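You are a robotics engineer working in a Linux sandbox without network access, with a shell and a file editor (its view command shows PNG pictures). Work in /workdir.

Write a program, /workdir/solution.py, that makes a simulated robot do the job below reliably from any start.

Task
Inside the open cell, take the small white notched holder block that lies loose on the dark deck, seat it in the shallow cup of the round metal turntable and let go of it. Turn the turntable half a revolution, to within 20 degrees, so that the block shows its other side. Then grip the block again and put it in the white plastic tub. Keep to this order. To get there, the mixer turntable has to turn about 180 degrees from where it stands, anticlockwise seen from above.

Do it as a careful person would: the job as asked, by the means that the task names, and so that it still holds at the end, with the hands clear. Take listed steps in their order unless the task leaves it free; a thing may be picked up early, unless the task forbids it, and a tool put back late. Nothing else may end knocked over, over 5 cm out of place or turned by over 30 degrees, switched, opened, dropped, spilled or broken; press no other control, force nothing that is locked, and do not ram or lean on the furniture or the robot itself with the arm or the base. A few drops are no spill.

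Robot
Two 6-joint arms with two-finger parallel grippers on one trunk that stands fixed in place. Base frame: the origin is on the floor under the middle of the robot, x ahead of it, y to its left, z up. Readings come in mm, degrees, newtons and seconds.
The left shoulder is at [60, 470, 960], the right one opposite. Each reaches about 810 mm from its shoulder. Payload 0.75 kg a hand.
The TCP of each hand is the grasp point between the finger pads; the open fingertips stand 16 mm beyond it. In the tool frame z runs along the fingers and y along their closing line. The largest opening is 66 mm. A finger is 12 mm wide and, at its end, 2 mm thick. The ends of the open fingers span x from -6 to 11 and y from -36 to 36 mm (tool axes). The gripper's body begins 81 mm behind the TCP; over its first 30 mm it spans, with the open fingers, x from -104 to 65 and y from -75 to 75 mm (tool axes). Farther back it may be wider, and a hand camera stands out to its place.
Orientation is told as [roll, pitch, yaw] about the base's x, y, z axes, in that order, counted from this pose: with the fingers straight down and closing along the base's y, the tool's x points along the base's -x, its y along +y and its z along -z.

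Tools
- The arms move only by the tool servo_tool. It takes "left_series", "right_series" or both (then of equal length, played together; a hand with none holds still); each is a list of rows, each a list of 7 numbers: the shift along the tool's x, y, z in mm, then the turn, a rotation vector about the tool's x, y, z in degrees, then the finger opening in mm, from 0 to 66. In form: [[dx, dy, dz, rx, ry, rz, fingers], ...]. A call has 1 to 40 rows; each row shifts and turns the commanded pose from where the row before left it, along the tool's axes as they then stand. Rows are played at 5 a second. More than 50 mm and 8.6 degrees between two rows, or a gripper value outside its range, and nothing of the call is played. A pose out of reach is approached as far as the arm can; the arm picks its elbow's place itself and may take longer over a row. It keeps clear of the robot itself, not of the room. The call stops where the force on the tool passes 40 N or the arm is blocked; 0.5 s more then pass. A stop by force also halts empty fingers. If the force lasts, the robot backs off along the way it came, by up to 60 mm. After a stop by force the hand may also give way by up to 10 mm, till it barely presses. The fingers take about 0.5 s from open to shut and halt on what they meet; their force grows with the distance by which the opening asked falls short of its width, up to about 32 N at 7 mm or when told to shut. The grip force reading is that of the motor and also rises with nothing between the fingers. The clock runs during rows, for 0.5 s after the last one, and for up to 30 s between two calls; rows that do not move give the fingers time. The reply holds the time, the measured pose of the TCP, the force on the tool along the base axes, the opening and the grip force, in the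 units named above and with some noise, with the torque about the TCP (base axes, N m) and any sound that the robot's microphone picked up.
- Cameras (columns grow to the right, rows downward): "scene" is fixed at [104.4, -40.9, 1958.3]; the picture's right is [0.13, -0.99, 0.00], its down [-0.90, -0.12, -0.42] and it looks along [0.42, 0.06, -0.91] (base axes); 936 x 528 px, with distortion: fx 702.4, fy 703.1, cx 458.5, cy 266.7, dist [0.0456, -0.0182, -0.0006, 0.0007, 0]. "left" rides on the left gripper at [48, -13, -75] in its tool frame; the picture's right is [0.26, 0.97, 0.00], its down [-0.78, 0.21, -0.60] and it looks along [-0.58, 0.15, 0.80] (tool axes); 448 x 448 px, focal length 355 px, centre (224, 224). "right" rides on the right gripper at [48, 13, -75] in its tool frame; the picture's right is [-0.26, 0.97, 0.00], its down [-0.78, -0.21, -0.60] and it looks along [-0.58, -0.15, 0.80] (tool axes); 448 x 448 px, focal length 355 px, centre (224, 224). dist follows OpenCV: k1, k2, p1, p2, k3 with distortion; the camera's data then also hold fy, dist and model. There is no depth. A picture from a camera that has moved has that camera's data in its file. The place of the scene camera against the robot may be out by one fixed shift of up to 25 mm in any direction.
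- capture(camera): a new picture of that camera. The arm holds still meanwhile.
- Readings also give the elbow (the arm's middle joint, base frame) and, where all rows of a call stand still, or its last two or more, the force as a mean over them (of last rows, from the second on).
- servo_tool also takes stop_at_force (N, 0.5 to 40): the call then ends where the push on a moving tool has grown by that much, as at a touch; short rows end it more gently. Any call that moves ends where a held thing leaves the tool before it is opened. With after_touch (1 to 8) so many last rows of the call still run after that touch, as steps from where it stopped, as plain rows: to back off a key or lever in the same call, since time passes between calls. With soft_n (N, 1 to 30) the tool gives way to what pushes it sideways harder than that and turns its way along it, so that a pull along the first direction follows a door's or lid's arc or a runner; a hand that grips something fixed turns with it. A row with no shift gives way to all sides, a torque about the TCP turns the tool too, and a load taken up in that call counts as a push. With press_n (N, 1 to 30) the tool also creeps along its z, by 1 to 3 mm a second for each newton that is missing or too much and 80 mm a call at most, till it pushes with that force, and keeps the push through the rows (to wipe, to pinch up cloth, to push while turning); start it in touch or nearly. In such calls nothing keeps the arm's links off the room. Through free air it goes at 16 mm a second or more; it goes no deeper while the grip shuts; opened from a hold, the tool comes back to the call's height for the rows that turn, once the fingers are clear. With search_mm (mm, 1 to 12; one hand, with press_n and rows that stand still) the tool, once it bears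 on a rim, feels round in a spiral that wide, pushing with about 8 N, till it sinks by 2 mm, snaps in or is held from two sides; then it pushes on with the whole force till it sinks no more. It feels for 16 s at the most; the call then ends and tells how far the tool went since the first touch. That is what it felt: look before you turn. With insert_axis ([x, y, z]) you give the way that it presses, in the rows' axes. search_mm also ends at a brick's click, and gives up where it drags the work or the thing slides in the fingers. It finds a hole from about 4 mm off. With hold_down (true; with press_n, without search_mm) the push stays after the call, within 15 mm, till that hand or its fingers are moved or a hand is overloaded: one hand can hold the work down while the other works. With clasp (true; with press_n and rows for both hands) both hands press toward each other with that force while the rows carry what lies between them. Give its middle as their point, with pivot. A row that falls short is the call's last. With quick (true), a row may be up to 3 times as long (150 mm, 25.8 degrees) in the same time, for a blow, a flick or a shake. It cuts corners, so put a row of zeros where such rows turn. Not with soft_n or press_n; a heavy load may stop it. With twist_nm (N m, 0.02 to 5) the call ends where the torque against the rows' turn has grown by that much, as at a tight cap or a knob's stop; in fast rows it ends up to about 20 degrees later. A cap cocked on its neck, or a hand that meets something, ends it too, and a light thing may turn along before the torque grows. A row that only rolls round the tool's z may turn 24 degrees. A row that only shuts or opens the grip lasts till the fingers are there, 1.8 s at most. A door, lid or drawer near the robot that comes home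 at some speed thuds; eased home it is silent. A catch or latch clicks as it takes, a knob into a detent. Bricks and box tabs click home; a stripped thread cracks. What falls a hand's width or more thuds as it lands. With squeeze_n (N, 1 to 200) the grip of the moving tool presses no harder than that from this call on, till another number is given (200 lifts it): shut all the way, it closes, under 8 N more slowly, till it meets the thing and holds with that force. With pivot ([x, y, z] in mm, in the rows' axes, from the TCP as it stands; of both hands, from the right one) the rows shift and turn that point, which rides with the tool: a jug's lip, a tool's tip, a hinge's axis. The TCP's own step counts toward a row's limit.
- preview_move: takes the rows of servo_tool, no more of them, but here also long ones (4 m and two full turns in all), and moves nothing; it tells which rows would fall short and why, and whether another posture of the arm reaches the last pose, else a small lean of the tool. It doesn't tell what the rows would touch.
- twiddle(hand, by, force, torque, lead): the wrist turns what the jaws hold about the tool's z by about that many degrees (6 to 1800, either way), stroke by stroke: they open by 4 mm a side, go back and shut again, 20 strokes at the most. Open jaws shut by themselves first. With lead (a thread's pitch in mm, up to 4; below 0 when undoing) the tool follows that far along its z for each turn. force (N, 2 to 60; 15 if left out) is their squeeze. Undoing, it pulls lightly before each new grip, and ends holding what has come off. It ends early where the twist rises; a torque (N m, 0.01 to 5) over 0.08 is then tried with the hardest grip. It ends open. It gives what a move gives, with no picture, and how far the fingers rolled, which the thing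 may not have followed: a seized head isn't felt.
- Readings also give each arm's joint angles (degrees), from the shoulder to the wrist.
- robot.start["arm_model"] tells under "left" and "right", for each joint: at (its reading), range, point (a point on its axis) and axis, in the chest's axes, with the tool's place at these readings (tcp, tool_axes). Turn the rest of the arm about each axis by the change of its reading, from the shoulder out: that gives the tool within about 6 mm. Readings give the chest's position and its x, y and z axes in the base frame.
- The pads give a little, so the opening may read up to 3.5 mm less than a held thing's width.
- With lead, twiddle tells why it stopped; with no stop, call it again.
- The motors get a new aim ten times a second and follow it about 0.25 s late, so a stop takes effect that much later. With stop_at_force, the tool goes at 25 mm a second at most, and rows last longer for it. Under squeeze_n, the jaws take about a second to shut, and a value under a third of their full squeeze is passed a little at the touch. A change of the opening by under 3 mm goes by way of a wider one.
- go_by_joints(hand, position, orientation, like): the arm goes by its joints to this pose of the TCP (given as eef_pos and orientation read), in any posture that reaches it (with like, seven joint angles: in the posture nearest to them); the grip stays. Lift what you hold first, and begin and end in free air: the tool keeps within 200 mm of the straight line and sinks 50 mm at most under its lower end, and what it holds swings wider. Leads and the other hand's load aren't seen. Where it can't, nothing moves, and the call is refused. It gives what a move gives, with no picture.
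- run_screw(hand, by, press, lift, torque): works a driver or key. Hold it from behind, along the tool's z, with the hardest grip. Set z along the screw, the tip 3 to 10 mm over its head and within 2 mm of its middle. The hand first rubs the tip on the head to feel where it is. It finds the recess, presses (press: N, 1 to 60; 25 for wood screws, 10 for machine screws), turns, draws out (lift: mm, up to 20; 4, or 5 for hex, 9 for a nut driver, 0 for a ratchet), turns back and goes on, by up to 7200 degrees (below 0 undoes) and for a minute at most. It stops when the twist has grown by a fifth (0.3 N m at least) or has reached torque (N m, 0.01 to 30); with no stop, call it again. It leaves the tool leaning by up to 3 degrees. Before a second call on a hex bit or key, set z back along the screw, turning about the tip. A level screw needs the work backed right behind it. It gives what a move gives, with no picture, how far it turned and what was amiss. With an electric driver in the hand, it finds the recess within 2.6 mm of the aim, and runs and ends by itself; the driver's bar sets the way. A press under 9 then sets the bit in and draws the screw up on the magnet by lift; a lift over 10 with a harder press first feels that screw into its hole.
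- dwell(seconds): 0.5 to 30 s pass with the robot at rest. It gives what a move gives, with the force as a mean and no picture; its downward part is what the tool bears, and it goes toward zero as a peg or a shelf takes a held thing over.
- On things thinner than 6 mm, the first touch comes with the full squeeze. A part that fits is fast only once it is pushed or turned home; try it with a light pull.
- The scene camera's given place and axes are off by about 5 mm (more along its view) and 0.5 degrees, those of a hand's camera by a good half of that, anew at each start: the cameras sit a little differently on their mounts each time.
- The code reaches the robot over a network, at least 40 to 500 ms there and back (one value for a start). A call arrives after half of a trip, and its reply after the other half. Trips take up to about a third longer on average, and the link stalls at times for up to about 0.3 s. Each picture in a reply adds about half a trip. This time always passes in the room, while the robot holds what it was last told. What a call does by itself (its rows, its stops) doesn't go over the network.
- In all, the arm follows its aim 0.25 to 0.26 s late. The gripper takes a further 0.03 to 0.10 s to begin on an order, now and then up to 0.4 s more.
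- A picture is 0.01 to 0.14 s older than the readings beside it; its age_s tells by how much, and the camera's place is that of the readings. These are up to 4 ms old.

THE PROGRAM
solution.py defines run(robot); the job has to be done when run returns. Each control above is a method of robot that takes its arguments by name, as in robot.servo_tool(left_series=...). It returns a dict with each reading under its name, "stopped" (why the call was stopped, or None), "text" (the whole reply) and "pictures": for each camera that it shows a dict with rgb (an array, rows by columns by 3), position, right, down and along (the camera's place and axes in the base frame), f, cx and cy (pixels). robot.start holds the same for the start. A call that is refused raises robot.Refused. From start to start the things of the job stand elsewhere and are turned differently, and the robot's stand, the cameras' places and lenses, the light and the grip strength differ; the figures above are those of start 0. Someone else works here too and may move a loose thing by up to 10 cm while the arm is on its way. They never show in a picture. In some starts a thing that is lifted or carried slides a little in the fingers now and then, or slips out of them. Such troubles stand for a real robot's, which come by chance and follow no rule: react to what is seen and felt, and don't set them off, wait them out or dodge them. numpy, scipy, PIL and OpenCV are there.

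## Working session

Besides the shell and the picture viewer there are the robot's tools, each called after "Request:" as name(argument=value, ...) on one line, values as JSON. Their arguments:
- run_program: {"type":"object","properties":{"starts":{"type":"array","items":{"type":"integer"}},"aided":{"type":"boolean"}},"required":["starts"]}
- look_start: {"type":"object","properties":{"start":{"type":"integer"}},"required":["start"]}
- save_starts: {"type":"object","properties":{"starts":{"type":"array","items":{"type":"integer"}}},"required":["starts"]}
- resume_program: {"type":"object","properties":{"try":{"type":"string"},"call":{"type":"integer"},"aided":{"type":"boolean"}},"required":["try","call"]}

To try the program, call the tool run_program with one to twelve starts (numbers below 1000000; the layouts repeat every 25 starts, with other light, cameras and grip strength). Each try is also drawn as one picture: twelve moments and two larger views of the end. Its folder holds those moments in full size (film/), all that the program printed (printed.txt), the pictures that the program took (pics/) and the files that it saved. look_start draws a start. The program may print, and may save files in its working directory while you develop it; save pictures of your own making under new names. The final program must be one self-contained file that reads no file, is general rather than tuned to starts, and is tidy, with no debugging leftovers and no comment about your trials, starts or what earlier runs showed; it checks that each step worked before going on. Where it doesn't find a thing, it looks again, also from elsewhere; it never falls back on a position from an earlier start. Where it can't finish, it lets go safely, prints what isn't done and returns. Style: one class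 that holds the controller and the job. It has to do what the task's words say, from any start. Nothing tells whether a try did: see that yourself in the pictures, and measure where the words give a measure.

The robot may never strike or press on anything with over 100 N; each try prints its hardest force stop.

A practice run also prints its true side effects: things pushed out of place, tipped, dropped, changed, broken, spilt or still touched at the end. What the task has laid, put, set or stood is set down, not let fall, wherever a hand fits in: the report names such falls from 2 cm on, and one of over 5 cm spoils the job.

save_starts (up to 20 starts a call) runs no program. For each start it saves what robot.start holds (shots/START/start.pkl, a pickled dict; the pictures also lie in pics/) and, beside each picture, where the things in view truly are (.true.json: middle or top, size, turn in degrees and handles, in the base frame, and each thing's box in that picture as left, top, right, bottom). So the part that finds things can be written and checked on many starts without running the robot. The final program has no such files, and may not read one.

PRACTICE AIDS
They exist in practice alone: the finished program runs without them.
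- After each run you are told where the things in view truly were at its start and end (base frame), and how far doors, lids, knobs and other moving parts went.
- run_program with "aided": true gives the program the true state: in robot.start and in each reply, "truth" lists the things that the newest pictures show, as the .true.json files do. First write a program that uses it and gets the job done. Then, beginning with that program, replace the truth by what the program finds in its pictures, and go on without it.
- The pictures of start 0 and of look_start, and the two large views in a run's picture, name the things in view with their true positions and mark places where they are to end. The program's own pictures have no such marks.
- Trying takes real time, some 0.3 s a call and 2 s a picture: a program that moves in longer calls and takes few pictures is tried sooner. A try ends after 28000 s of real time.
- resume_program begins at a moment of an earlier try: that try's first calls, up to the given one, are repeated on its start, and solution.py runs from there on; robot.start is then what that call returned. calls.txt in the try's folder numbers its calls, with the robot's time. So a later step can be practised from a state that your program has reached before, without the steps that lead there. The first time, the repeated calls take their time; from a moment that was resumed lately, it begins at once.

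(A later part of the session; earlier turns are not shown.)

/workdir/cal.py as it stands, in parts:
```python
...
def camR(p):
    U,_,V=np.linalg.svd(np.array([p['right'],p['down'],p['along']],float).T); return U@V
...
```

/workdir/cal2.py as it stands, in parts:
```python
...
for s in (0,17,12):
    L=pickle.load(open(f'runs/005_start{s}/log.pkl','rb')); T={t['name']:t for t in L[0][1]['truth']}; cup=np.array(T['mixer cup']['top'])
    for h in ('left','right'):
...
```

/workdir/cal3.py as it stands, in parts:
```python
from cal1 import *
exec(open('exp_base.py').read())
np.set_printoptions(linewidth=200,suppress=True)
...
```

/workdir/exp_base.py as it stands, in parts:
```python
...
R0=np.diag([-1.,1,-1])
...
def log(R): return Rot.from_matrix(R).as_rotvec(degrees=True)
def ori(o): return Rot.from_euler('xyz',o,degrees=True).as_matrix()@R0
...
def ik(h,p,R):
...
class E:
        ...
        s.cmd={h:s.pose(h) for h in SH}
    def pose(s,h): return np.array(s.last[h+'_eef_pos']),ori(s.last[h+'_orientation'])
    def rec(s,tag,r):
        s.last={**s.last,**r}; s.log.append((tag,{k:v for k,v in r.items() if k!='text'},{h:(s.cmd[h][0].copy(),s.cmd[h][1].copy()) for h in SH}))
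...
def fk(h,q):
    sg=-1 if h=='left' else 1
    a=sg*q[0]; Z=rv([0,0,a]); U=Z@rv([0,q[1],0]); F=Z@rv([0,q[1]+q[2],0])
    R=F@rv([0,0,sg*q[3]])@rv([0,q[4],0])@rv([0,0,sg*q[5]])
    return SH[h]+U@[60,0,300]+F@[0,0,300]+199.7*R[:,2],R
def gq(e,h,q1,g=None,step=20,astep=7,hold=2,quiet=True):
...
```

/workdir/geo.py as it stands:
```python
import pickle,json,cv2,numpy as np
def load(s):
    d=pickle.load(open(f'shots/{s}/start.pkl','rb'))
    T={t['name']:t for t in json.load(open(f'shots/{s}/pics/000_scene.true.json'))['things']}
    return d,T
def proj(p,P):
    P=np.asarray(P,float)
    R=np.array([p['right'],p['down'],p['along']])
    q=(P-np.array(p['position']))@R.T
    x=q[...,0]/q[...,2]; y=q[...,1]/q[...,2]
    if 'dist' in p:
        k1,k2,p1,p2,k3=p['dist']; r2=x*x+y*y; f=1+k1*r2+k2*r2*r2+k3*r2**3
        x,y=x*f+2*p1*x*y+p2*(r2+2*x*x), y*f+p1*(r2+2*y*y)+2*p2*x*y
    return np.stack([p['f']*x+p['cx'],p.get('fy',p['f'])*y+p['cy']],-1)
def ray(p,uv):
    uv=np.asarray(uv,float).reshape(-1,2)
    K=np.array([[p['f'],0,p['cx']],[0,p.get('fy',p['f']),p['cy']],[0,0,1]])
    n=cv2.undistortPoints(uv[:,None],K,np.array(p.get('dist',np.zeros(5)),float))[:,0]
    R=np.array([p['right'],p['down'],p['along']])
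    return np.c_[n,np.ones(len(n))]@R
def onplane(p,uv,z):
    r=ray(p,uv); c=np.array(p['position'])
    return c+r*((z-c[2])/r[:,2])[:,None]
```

View /workdir/v/a.png

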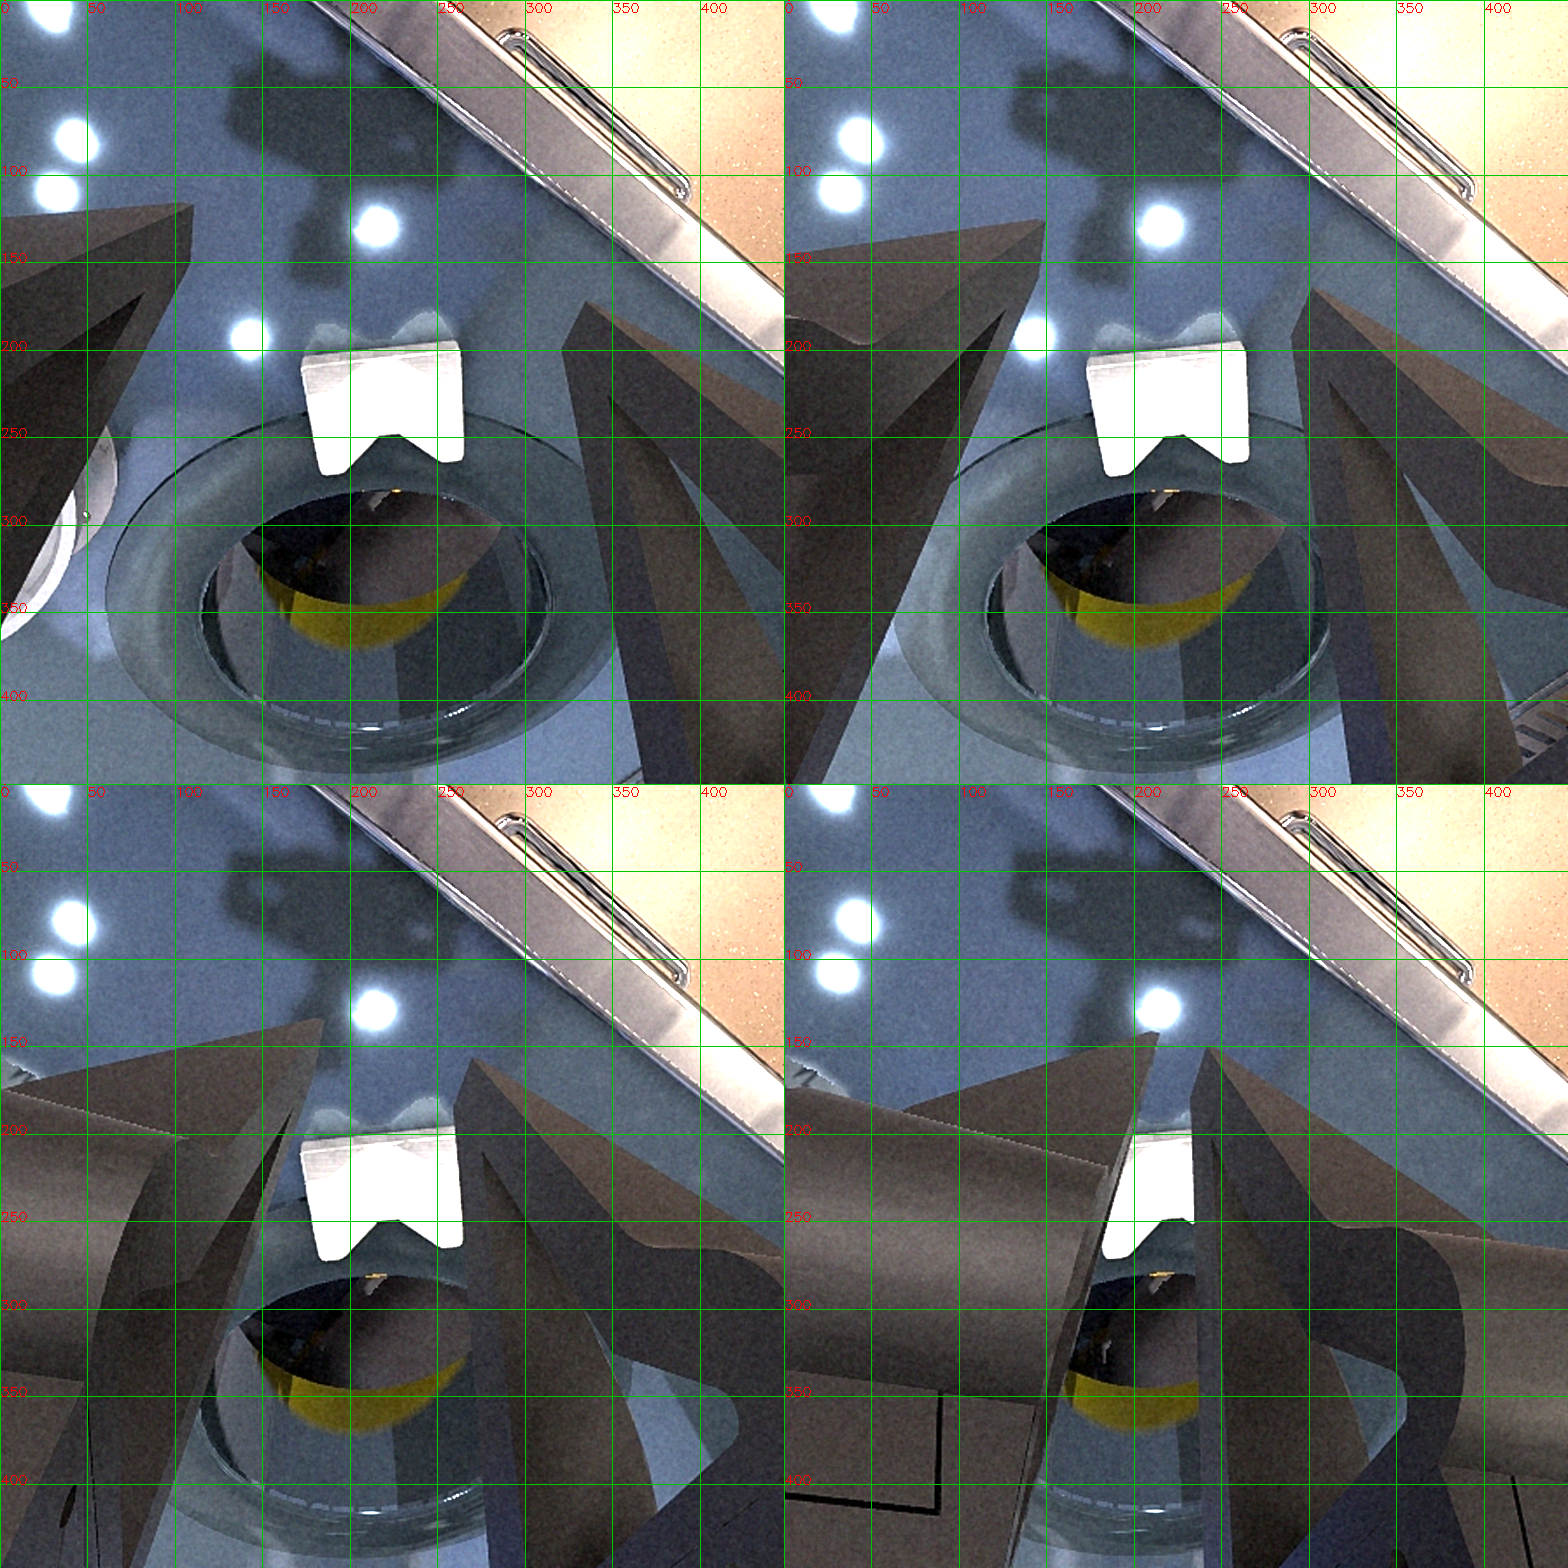

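```bash
cd /workdir; cat > fing.py <<'E'
from cal import *
np.set_printoptions(linewidth=200,suppress=True)
d,T=load(0); 
for h in ('left','right'):
    R=np.mean([ (np.array(load(s)[0]['arm_model'][h]['tool_axes']))@camR(load(s)[0]['pictures'][h]) for s in range(40)],0); print(h,R.T.round(4))
    o=np.mean([ (np.array(load(s)[0]['arm_model'][h]['tool_axes']))@(load(s)[0]['pictures'][h]['position']-np.array(load(s)[0][h+'_eef_pos'])) for s in range(40)],0); print(o.round(2))
    if h=='left': Rc=R; oc=o
def pr(P,m): 
    q=(np.asarray(P)-oc-m)@Rc; return 224+354.8*q[...,:2]/q[...,2:]
G=[66,45,25,8]
obs={'A':(1,[(334.9,172),(301.1,164),(269.7,156),(242.3,150.3)]),'B':(1,[(321.7,198.3),(290.9,193.1),(260,184.6),(232.6,179.4)]),'K':(1,[None,(429,274),(368.6,263.4),(314.9,252)]),
 'a':(-1,[(110.3,116.6),(148.6,125.1),(184,134),(214,141.7)]),'b':(-1,[(108.6,149.7),(145,156),None,None]),'k':(-1,[None,(46,197),(114,207),None]),'bulge':(-1,[None,None,(107,202),(185,218)]),'bulge2':(-1,[None,None,(48,341),(143,353)]),'Bulge':(1,[None,None,(420,267),(357.7,256)])}
for k,(s,o) in obs.items():
    f=lambda P:np.concatenate([pr(P+[0,s*g/2,0],0)-u for g,u in zip(G,o) if u])
    r=least_squares(f,[0,0,0.]); print(k,r.x.round(1),np.abs(r.fun).max().round(1))
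def ray_(u): return Rc@np.r_[(np.array(u)-224)/354.8,1]
for nm,s,o in (('C',1,[(367.4,448),(324.6,448),(280,448),(236,448)]),('c',-1,[(0,365),(23,448),(76,448),(126,448)]),('E',1,[(448,261)])):
    for g,u in zip(G,o):
        r=ray_(u); print(nm,g,(oc+r*((s*g/2-oc[1])/r[1])).round(1))
# outer silhouette line through tip: direction
for s,o in ((1,[(448,213.7),(448,228),(448,269),(406.3,260.6)]),(-1,[(0,124.6),(0,144),(20,170),(69,187)])):
    def f(z):
        out=[]
        for g,u in zip(G,o):
            a=pr(np.array([z[0],s*(g/2+z[1]),16]),0); b=pr(np.array([z[2],s*(g/2+z[3]),-30]),0); t=(b-a)/np.linalg.norm(b-a); out.append(np.cross(np.r_[t,0],np.r_[np.array(u)-a,0])[2])
        return np.r_[out,(z[0]-6)*.5,(z[1]-1.5)*.5]
    r=least_squares(f,[6,1,15,20.]); print(s,r.x.round(1),r.fun.round(1))
E
python3 fing.py
```

```text
left [[ 0.256   0.9667 -0.0001]
 [-0.7758  0.2054 -0.5967]
 [-0.5768  0.1529  0.8025]]
[ 48.23 -12.7  -74.25]
right [[-0.256   0.9667  0.    ]
 [-0.7758 -0.2054 -0.5966]
 [-0.5767 -0.1527  0.8025]]
[ 48.29  12.72 -74.71]
A [ 7.1 -0.4 20.9] 0.9
B [-2.3 -0.5 19.8] 1.2
K [ 19.3   4.4 -35.9] 1.2
a [ 7.4 -0.9 20.8] 0.6
b [-3.2 -0.9 22.2] 1.1
k [ 13.8  -8.8 -28.6] 2.0
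bulge [ 24.9  -7.  -42.3] 0.2
bulge2 [ 17.7  -8.5 -54.9] 1.1
Bulge [ 24.7   6.3 -42. ] 1.1
C 66 [-17.1  33.  -45.4]
C 45 [-14.6  22.5 -47.3]
C 25 [-11.2  12.5 -49.6]
C 8 [ -7.8   4.  -51.7]
c 66 [ -8.3 -33.  -43.7]
c 45 [  3.4 -22.5 -58.5]
c 25 [ 50.1 -12.5 -74.9]
c 8 [-588.3   -4.   164.1]
E 66 [ 19.3  33.  -31.1]
1 [15.4  5.5 21.4 14.4] [ 1.6 -4.6  3.8 -1.4  4.7  2. ]
-1 [ 7.9  2.2 18.9 20.7] [-0.1  0.9 -1.   0.4  0.9  0.3]
```

```bash
cd /workdir
cat > fr.py <<'E'
import pickle,numpy as np
exec(open('exp_base.py').read())
import matplotlib; matplotlib.use('Agg'); import matplotlib.pyplot as plt
fig,ax=plt.subplots(2,6,figsize=(18,7))
for s,col in ((0,'r'),(17,'g'),(12,'b')):
    L=pickle.load(open(f'runs/005_start{s}/log.pkl','rb'))
    for k,h in enumerate(('left','right')):
        prev=None
        for i,(tag,r,c) in enumerate(L):
            if tag!='go': continue
            if r['stopped'] and h in r['stopped']: break
            q=ik(h,np.array(r[h+'_eef_pos']),ori(r[h+'_orientation'])); qc=ik(h,*c[h])
            if prev is not None and np.abs(qc-prev).max()>1:
                for j in range(6): ax[k,j].plot(np.clip(qc[j]-prev[j],-15,15),q[j]-qc[j],col+'.')
            prev=qc
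for a in ax.flat: a.grid()
plt.tight_layout(); plt.savefig('v/a.png',dpi=80)
E
python3 fr.py
```

```text
Traceback (most recent call last):
  File "/workdir/fr.py", line 3, in <module>
    import matplotlib; matplotlib.use('Agg'); import matplotlib.pyplot as plt
    ^^^^^^^^^^^^^^^^^
ModuleNotFoundError: No module named 'matplotlib'
```

View /workdir/v/a.png

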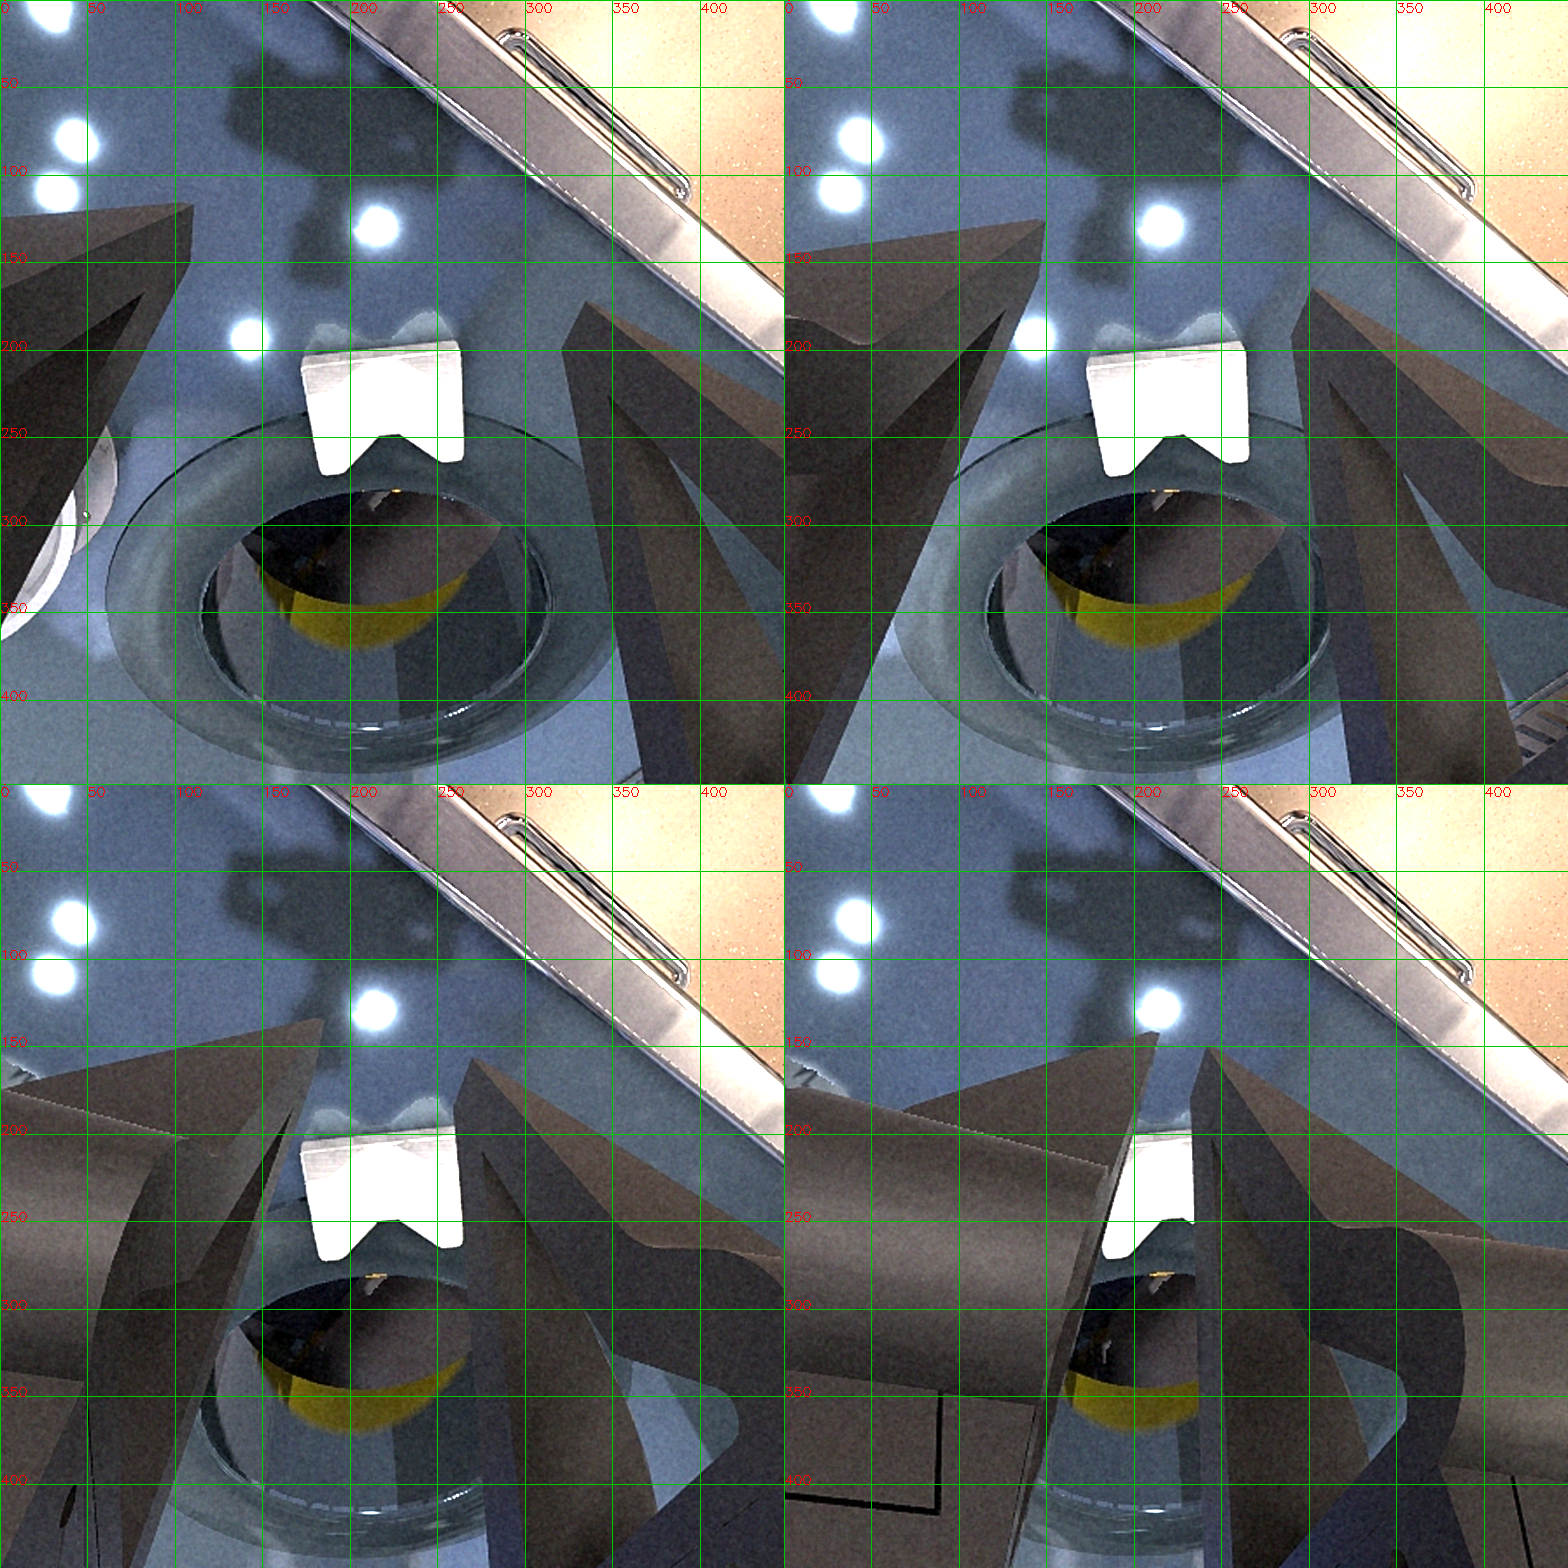

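```bash
cd /workdir; cat > fr.py <<'E'
import pickle,numpy as np
exec(open('exp_base.py').read())
np.set_printoptions(linewidth=200,suppress=True,precision=2)
for s in (0,17,12):
    L=pickle.load(open(f'runs/005_start{s}/log.pkl','rb'))
    for k,h in enumerate(('left','right')):
        prev=None; A=[]
        for i,(tag,r,c) in enumerate(L):
            if tag!='go': continue
            if r['stopped'] and h in r['stopped']: break
            q=ik(h,np.array(r[h+'_eef_pos']),ori(r[h+'_orientation'])); qc=ik(h,*c[h])
            if prev is not None and np.abs(qc-prev).max()>1: A.append(np.r_[qc-prev,q-qc,q])
            prev=qc
        A=np.array(A)
        if len(A)<5: continue
        print(s,h,' | '.join('%.2f(%.2f) %.2f(%.2f)'%(A[A[:,j]>2,6+j].mean(),A[A[:,j]>2,6+j].std(),A[A[:,j]<-2,6+j].mean(),A[A[:,j]<-2,6+j].std()) for j in range(6)))
        if s==12 and h=='left': print(A[:,[1,13,7,2,14,8]].round(1).tolist())
E
python3 fr.py
```

```text
0 left -0.22(0.04) -0.08(0.07) | -0.31(0.15) 1.46(0.18) | -0.18(0.12) 0.58(0.18) | 0.20(0.13) 0.52(0.21) | -0.35(0.17) 0.20(0.25) | -0.37(0.12) 0.25(0.00)
0 right 0.74(1.06) 0.32(0.13) | 0.65(0.23) 1.49(1.19) | -0.51(0.35) 0.17(0.39) | -0.89(0.24) -0.60(0.30) | 0.07(0.23) 0.62(0.33) | 0.07(0.17) 0.32(0.19)
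17 left -0.18(0.07) 0.05(0.12) | -0.16(0.12) 1.69(0.17) | -0.49(0.14) 0.10(0.18) | 0.13(0.27) 0.34(0.15) | -0.02(0.18) 0.46(0.19) | -0.19(0.16) 0.31(0.00)
12 left -0.13(0.10) 0.06(0.12) | -0.38(0.16) 1.98(0.16) | -0.28(0.21) 0.07(0.51) | 0.17(0.17) 0.38(0.13) | 0.04(0.36) 0.15(0.14) | -0.17(0.20) 0.24(0.00)
[[2.9, 25.9, -0.4, -2.4, 56.5, 0.2], [-3.8, 24.2, 1.8, 9.3, 65.7, 0.1], [2.8, 24.6, -0.7, -8.7, 57.3, 0.5], [7.7, 32.7, -0.2, -4.9, 52.1, 0.1], [-17.2, 17.8, 2.0, 19.7, 71.2, -0.4], [7.8, 23.1, -0.5, -5.3, 66.8, 0.4], [1.5, 25.4, 0.3, -13.0, 52.2, -1.1], [3.3, 28.2, -0.3, 4.7, 57.7, -0.3], [-12.5, 17.9, 1.9, 9.0, 66.6, -0.5], [17.2, 33.0, -0.2, -14.6, 52.5, 0.1], [-7.2, 28.3, 2.3, -0.5, 51.9, -0.0], [7.2, 32.9, -0.3, -1.8, 50.1, -0.1], [-17.2, 17.9, 1.9, 23.4, 73.2, -0.4], [10.7, 26.2, -0.5, -11.4, 62.6, 0.4]]
12 right 0.42(0.57) 0.31(0.24) | 0.70(0.40) 1.85(1.21) | -0.48(0.37) 0.09(0.56) | -0.78(0.16) -0.38(0.21) | 0.15(0.19) 0.83(0.38) | 0.01(0.14) 0.31(0.42)
```

```bash
cd /workdir
cat > exp4.py <<'E'
def run(robot):
    e=E(robot); h='left'; f=open('out.txt','w')
    def Q(q4): return [25,72-(q4-11.3)/2-11.3,q4,0,140-(72+(q4-11.3)/2),0]
    def mv(q4,n):
        q0=ik(h,*e.cmd[h]); q1=np.array(Q(q4)); P=[e.cmd[h]]+[fk(h,q0+(q1-q0)*t) for t in np.linspace(0,1,n+1)[1:]]
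        rows=[[*map(float,a[1].T@(b[0]-a[0])),*map(float,log(a[1].T@b[1])),66] for a,b in zip(P,P[1:])]
        r=robot.servo_tool(left_series=rows); e.rec('go',r); e.cmd[h]=e.pose(h) if r['stopped'] else P[-1]
        q=ik(h,*e.pose(h)); f.write('%d>%.0f F%.0f%s | '%(q4,q[2],np.linalg.norm(r['left_wrist_force']),' STOP'+r['stopped'][14:17] if r['stopped'] else ''))
    gq(e,h,Q(75))
    for q4 in (60,50,42,35,28,22,28,35,42,50,60): mv(q4,6)
    f.write('\n  fast: ')
    for q4 in (40,22,40,60): mv(q4,4)
    f.write('\n  joints: ')
    for q4 in (22,60):
        p,R=fk(h,Q(q4)); t0=e.last['t']
        r=robot.go_by_joints(hand=h,position=p.tolist(),orientation=Rot.from_matrix(R@R0.T).as_euler('xyz',degrees=True).tolist()); e.rec('j',r)
        f.write('%s %s %.1fs | '%((ik(h,*e.pose(h))-Q(q4)).round(1),r['stopped'],r['t']-t0))
    f.write('\n'); f.close()
E
cat exp_base.py exp4.py > solution.py
```

```text
(no output)
```

Request:
run_program(starts=[12,23,10,35,48])

```text
start 12: the program ran to its end; ended at 33 s after 18 calls; force stops 0; side effects: none; picture: runs/006_start12/film.png
truly, at the start (base frame, mm): large syringe holder middle [484.0, 87.0, 916.0], turned 24.0 degrees; mixer cup top [592.0, 84.0, 936.0], turned -90.0 degrees; mixer turntable middle [593.0, 84.0, 934.0], turned to -0.0 degrees (shut 0.0, open 360.0); plastic tub middle [655.0, -58.0, 944.0], turned 98.0 degrees; loading door lock middle [379.0, -453.0, 1294.0], turned to 90.0 degrees (shut 0.0, open 90.0); loading door handle middle [347.0, -452.0, 1370.0], turned to 0.0 degrees (shut 0.0, open 90.0); folded wipe middle [512.0, -759.0, 1087.0], its own corners [[474.0, -709.0, 1085.0], [472.0, -711.0, 1086.0], [472.0, -713.0, 1086.0], [475.0, -711.0, 1087.0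]], 27% lying open; loading door middle [364.0, -936.0, 1422.0], turned to 0.0 degrees (shut 0.0, open 100.0)
truly, at the end (base frame, mm): large syringe holder middle [484.0, 87.0, 916.0], turned 24.0 degrees; mixer cup top [592.0, 84.0, 936.0], turned -89.0 degrees; mixer turntable middle [593.0, 84.0, 934.0], turned to 1.0 degrees (shut 0.0, open 360.0); plastic tub middle [655.0, -58.0, 944.0], turned 98.0 degrees; loading door lock middle [379.0, -453.0, 1294.0], turned to 90.0 degrees (shut 0.0, open 90.0); loading door handle middle [347.0, -452.0, 1370.0], turned to 0.0 degrees (shut 0.0, open 90.0); folded wipe middle [512.0, -759.0, 1087.0], its own corners [[474.0, -709.0, 1085.0], [472.0, -711.0, 1086.0], [472.0, -713.0, 1086.0], [475.0, -711.0, 1087.0]], 27% lying open; stained absorbent pad middle [1003.0, 245.0, 900.0], its own corners [[830.0, 517.0, 900.0], [830.0, -28.0, 900.0], [1176.0, -28.0, 900.0], [1176.0, 517.0, 900.0]], 100% lying open; loading door middle [364.0, -936.0, 1422.0], turned to 0.0 degrees (shut 0.0, open 100.0)
truly, parts that move: mixer turntable turns from 0 (shut) to 360 (open) degrees: -0 at the start, -0 to 1 on the way, 1 at the end; loading door lock turns from 0 (shut) to 90 (open) degrees: 90 at the start, 90 to 90 on the way, 90 at the end; loading door handle turns from 0 (shut) to 90 (open) degrees: 0 at the start, 0 to 0 on the way, 0 at the end; loading door turns from 0 (shut) to 100 (open) degrees: 0 at the start, 0 to 0 on the way, 0 at the end

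start 23: the program ran to its end; ended at 39 s after 18 calls; force stops 1, the hardest at 40 N; side effects: none; picture: runs/006_start23/film.png
truly, at the start (base frame, mm): large syringe holder middle [512.0, 304.0, 916.0], turned -172.0 degrees; mixer cup top [692.0, 84.0, 936.0], turned -90.0 degrees; mixer turntable middle [693.0, 84.0, 934.0], turned to -0.0 degrees (shut 0.0, open 360.0); plastic tub middle [721.0, -153.0, 944.0], turned -143.0 degrees; loading door lock middle [479.0, -453.0, 1294.0], turned to 90.0 degrees (shut 0.0, open 90.0); loading door handle middle [447.0, -452.0, 1370.0], turned to 0.0 degrees (shut 0.0, open 90.0)
truly, at the end (base frame, mm): large syringe holder middle [512.0, 304.0, 916.0], turned -172.0 degrees; mixer cup top [692.0, 84.0, 936.0], turned -61.0 degrees; mixer turntable middle [693.0, 84.0, 934.0], turned to 29.6 degrees (shut 0.0, open 360.0); plastic tub middle [721.0, -153.0, 944.0], turned -143.0 degrees; loading door lock middle [479.0, -453.0, 1294.0], turned to 90.0 degrees (shut 0.0, open 90.0); loading door handle middle [447.0, -452.0, 1370.0], turned to 0.0 degrees (shut 0.0, open 90.0); stained absorbent pad middle [1103.0, 245.0, 900.0], its own corners [[930.0, 517.0, 900.0], [930.0, -28.0, 900.0], [1276.0, -28.0, 900.0], [1276.0, 517.0, 900.0]], 100% lying open
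truly, parts that move: mixer turntable turns from 0 (shut) to 360 (open) degrees: -0 at the start, -0 to 29.6 on the way, 29.6 at the end; loading door lock turns from 0 (shut) to 90 (open) degrees: 90 at the start, 90 to 90 on the way, 90 at the end; loading door handle turns from 0 (shut) to 90 (open) degrees: 0 at the start, 0 to 0 on the way, 0 at the end

start 10: the program ran to its end; ended at 34 s after 18 calls; force stops 1, the hardest at 40 N; side effects: turntable is still touched; picture: runs/006_start10/film.png
truly, at the start (base frame, mm): large syringe holder middle [521.0, 201.0, 916.0], turned -32.0 degrees; mixer cup top [642.0, 134.0, 936.0], turned -90.0 degrees; mixer turntable middle [643.0, 134.0, 934.0], turned to -0.0 degrees (shut 0.0, open 360.0); plastic tub middle [662.0, -231.0, 944.0], turned -12.0 degrees; loading door lock middle [429.0, -403.0, 1294.0], turned to 90.0 degrees (shut 0.0, open 90.0); folded wipe middle [562.0, -709.0, 1087.0], its own corners [[524.0, -659.0, 1085.0], [522.0, -661.0, 1086.0], [522.0, -663.0, 1086.0], [525.0, -661.0, 1087.0]], 27% lying open; loading door middle [414.0, -886.0, 1422.0], turned to 0.0 degrees (shut 0.0, open 100.0)
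truly, at the end (base frame, mm): large syringe holder middle [505.0, 116.0, 916.0], turned -33.0 degrees; mixer cup top [642.0, 134.0, 936.0], turned -53.0 degrees; mixer turntable middle [643.0, 134.0, 934.0], turned to 37.9 degrees (shut 0.0, open 360.0); plastic tub middle [662.0, -231.0, 944.0], turned -12.0 degrees; loading door lock middle [429.0, -403.0, 1294.0], turned to 90.0 degrees (shut 0.0, open 90.0); folded wipe middle [562.0, -709.0, 1087.0], its own corners [[524.0, -659.0, 1085.0], [522.0, -661.0, 1086.0], [522.0, -663.0, 1086.0], [525.0, -661.0, 1087.0]], 27% lying open; stained absorbent pad middle [1053.0, 295.0, 900.0], its own corners [[880.0, 567.0, 900.0], [880.0, 22.0, 900.0], [1226.0, 22.0, 900.0], [1226.0, 567.0, 900.0]], 100% lying open; loading door middle [414.0, -886.0, 1422.0], turned to 0.0 degrees (shut 0.0, open 100.0)
truly, parts that move: mixer turntable turns from 0 (shut) to 360 (open) degrees: -0 at the start, -0 to 37.9 on the way, 37.9 at the end; loading door lock turns from 0 (shut) to 90 (open) degrees: 90 at the start, 90 to 90 on the way, 90 at the end; loading door turns from 0 (shut) to 100 (open) degrees: 0 at the start, 0 to 0 on the way, 0 at the end

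start 35: the program ran to its end; ended at 36 s after 18 calls; force stops 1, the hardest at 40 N; side effects: turntable is still touched; picture: runs/006_start35/film.png
truly, at the start (base frame, mm): large syringe holder middle [521.0, 201.0, 916.0], turned -32.0 degrees; mixer cup top [642.0, 134.0, 936.0], turned -90.0 degrees; mixer turntable middle [643.0, 134.0, 934.0], turned to -0.0 degrees (shut 0.0, open 360.0); plastic tub middle [662.0, -231.0, 944.0], turned -12.0 degrees; loading door lock middle [429.0, -403.0, 1294.0], turned to 90.0 degrees (shut 0.0, open 90.0); loading door handle middle [397.0, -402.0, 1370.0], turned to 0.0 degrees (shut 0.0, open 90.0); folded wipe middle [562.0, -709.0, 1087.0], its own corners [[524.0, -659.0, 1085.0], [522.0, -661.0, 1086.0], [522.0, -663.0, 1086.0], [525.0, -661.0, 1087.0]], 27% lying open; loading door middle [414.0, -886.0, 1422.0], turned to 0.0 degrees (shut 0.0, open 100.0)
truly, at the end (base frame, mm): large syringe holder middle [521.0, 201.0, 916.0], turned -32.0 degrees; mixer cup top [642.0, 134.0, 936.0], turned -41.0 degrees; mixer turntable middle [643.0, 134.0, 934.0], turned to 50.2 degrees (shut 0.0, open 360.0); plastic tub middle [662.0, -231.0, 944.0], turned -12.0 degrees; loading door lock middle [429.0, -403.0, 1294.0], turned to 90.0 degrees (shut 0.0, open 90.0); loading door handle middle [397.0, -402.0, 1370.0], turned to 0.0 degrees (shut 0.0, open 90.0); folded wipe middle [562.0, -709.0, 1087.0], its own corners [[524.0, -659.0, 1085.0], [522.0, -661.0, 1086.0], [522.0, -663.0, 1086.0], [525.0, -661.0, 1087.0]], 27% lying open; stained absorbent pad middle [1053.0, 295.0, 900.0], its own corners [[880.0, 567.0, 900.0], [880.0, 22.0, 900.0], [1226.0, 22.0, 900.0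], [1226.0, 567.0, 900.0]], 100% lying open; loading door middle [414.0, -886.0, 1422.0], turned to 0.0 degrees (shut 0.0, open 100.0)
truly, parts that move: mixer turntable turns from 0 (shut) to 360 (open) degrees: -0 at the start, -0 to 50.2 on the way, 50.2 at the end; loading door lock turns from 0 (shut) to 90 (open) degrees: 90 at the start, 90 to 90 on the way, 90 at the end; loading door handle turns from 0 (shut) to 90 (open) degrees: 0 at the start, 0 to 0 on the way, 0 at the end; loading door turns from 0 (shut) to 100 (open) degrees: 0 at the start, 0 to 0 on the way, 0 at the end

start 48: the program ran to its end; ended at 34 s after 18 calls; force stops 1, the hardest at 40 N; side effects: none; picture: runs/006_start48/film.png
truly, at the start (base frame, mm): large syringe holder middle [512.0, 304.0, 916.0], turned -172.0 degrees; mixer cup top [692.0, 84.0, 936.0], turned -90.0 degrees; mixer turntable middle [693.0, 84.0, 934.0], turned to -0.0 degrees (shut 0.0, open 360.0); plastic tub middle [721.0, -153.0, 944.0], turned -143.0 degrees; loading door lock middle [479.0, -453.0, 1294.0], turned to 90.0 degrees (shut 0.0, open 90.0); loading door handle middle [447.0, -452.0, 1370.0], turned to 0.0 degrees (shut 0.0, open 90.0)
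truly, at the end (base frame, mm): large syringe holder middle [512.0, 304.0, 916.0], turned -172.0 degrees; mixer cup top [692.0, 84.0, 936.0], turned -60.0 degrees; mixer turntable middle [693.0, 84.0, 934.0], turned to 30.4 degrees (shut 0.0, open 360.0); plastic tub middle [721.0, -153.0, 944.0], turned -143.0 degrees; loading door lock middle [479.0, -453.0, 1294.0], turned to 90.0 degrees (shut 0.0, open 90.0); loading door handle middle [447.0, -452.0, 1370.0], turned to 0.0 degrees (shut 0.0, open 90.0); stained absorbent pad middle [1103.0, 245.0, 900.0], its own corners [[930.0, 517.0, 900.0], [930.0, -28.0, 900.0], [1276.0, -28.0, 900.0], [1276.0, 517.0, 900.0]], 100% lying open
truly, parts that move: mixer turntable turns from 0 (shut) to 360 (open) degrees: -0 at the start, -0 to 30.4 on the way, 30.4 at the end; loading door lock turns from 0 (shut) to 90 (open) degrees: 90 at the start, 90 to 90 on the way, 90 at the end; loading door handle turns from 0 (shut) to 90 (open) degrees: 0 at the start, 0 to 0 on the way, 0 at the end
```

```bash
cd /workdir; cat runs/006_*/out.txt
```

```text
60>61 F26 | 50>50 F30 | 42>42 F34 | 35>34 F35 | 28>28 F35 | 22>21 F27 | 28>27 F37 | 35>34 F22 STOP 6  | 42>41 F37 | 50>50 F35 | 60>60 F30 | 
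  fast: 40>41 F32 | 22>22 F27 | 40>39 F39 | 60>60 F29 | 
  joints: [ 0.   0.2  1.7  0.  -0.4 -0.1] None 1.6s | [ 0.1  2.4 -0.4  0.2  0.2  0.1] None 1.5s | 
60>60 F25 | 50>51 F28 | 42>42 F32 | 35>34 F34 | 28>27 F33 | 22>19 F10 | 28>25 F30 | 35>34 F40 | 42>41 F39 | 50>49 F34 | 60>59 F31 | 
  fast: 40>40 F31 | 22>20 F25 | 40>39 F40 | 60>59 F28 | 
  joints: [-0.   0.9 -0.1  0.4  0.5  0. ] None 1.4s | [-0.1  3.2 -0.3  0.1  0.6 -0.1] None 1.5s | 
60>61 F25 | 50>50 F28 | 42>42 F32 | 35>36 F34 | 28>28 F33 | 22>21 F26 | 28>27 F37 | 35>34 F39 | 42>41 F38 | 50>49 F34 | 60>59 F29 | 
  fast: 40>40 F32 | 22>22 F27 | 40>39 F37 | 60>60 F28 | 
  joints: [-0.  -0.6  2.9  0.1 -1.3 -0.1] None 1.9s | [  1.    8.8 -12.5   1.    5.8   0.6] stopped (left hand): the force on the tool passed its limit at 40 N (the readings are from after the stop); the commanded pose is now the measured one 1.8s | 
60>60 F26 | 50>50 F29 | 42>42 F33 | 35>35 F35 | 28>28 F34 | 22>21 F27 | 28>26 F38 | 35>32 F36 STOP 6  | 42>41 F39 | 50>50 F35 | 60>59 F31 | 
  fast: 40>41 F33 | 22>24 F31 | 40>39 F39 | 60>59 F29 | 
  joints: [-0.  -0.6  3.1 -0.2 -1.4  0.1] None 1.7s | [ 0.1  2.3 -0.2  0.1 -0.   0.4] None 1.6s | 
60>61 F25 | 50>50 F29 | 42>43 F32 | 35>35 F35 | 28>28 F33 | 22>22 F26 | 28>26 F36 | 35>34 F39 | 42>41 F37 | 50>49 F33 | 60>60 F29 | 
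  fast: 40>41 F32 | 22>22 F26 | 40>40 F31 | 60>59 F29 | 
  joints: [-0.1  0.6  0.5  0.3  0.1 -0.1] None 1.5s | [  1.2   7.8 -10.6   0.6   4.7   1.3] stopped (left hand): the force on the tool passed its limit at 40 N (the readings are from after the stop); the commanded pose is now the measured one 1.5s | 
```

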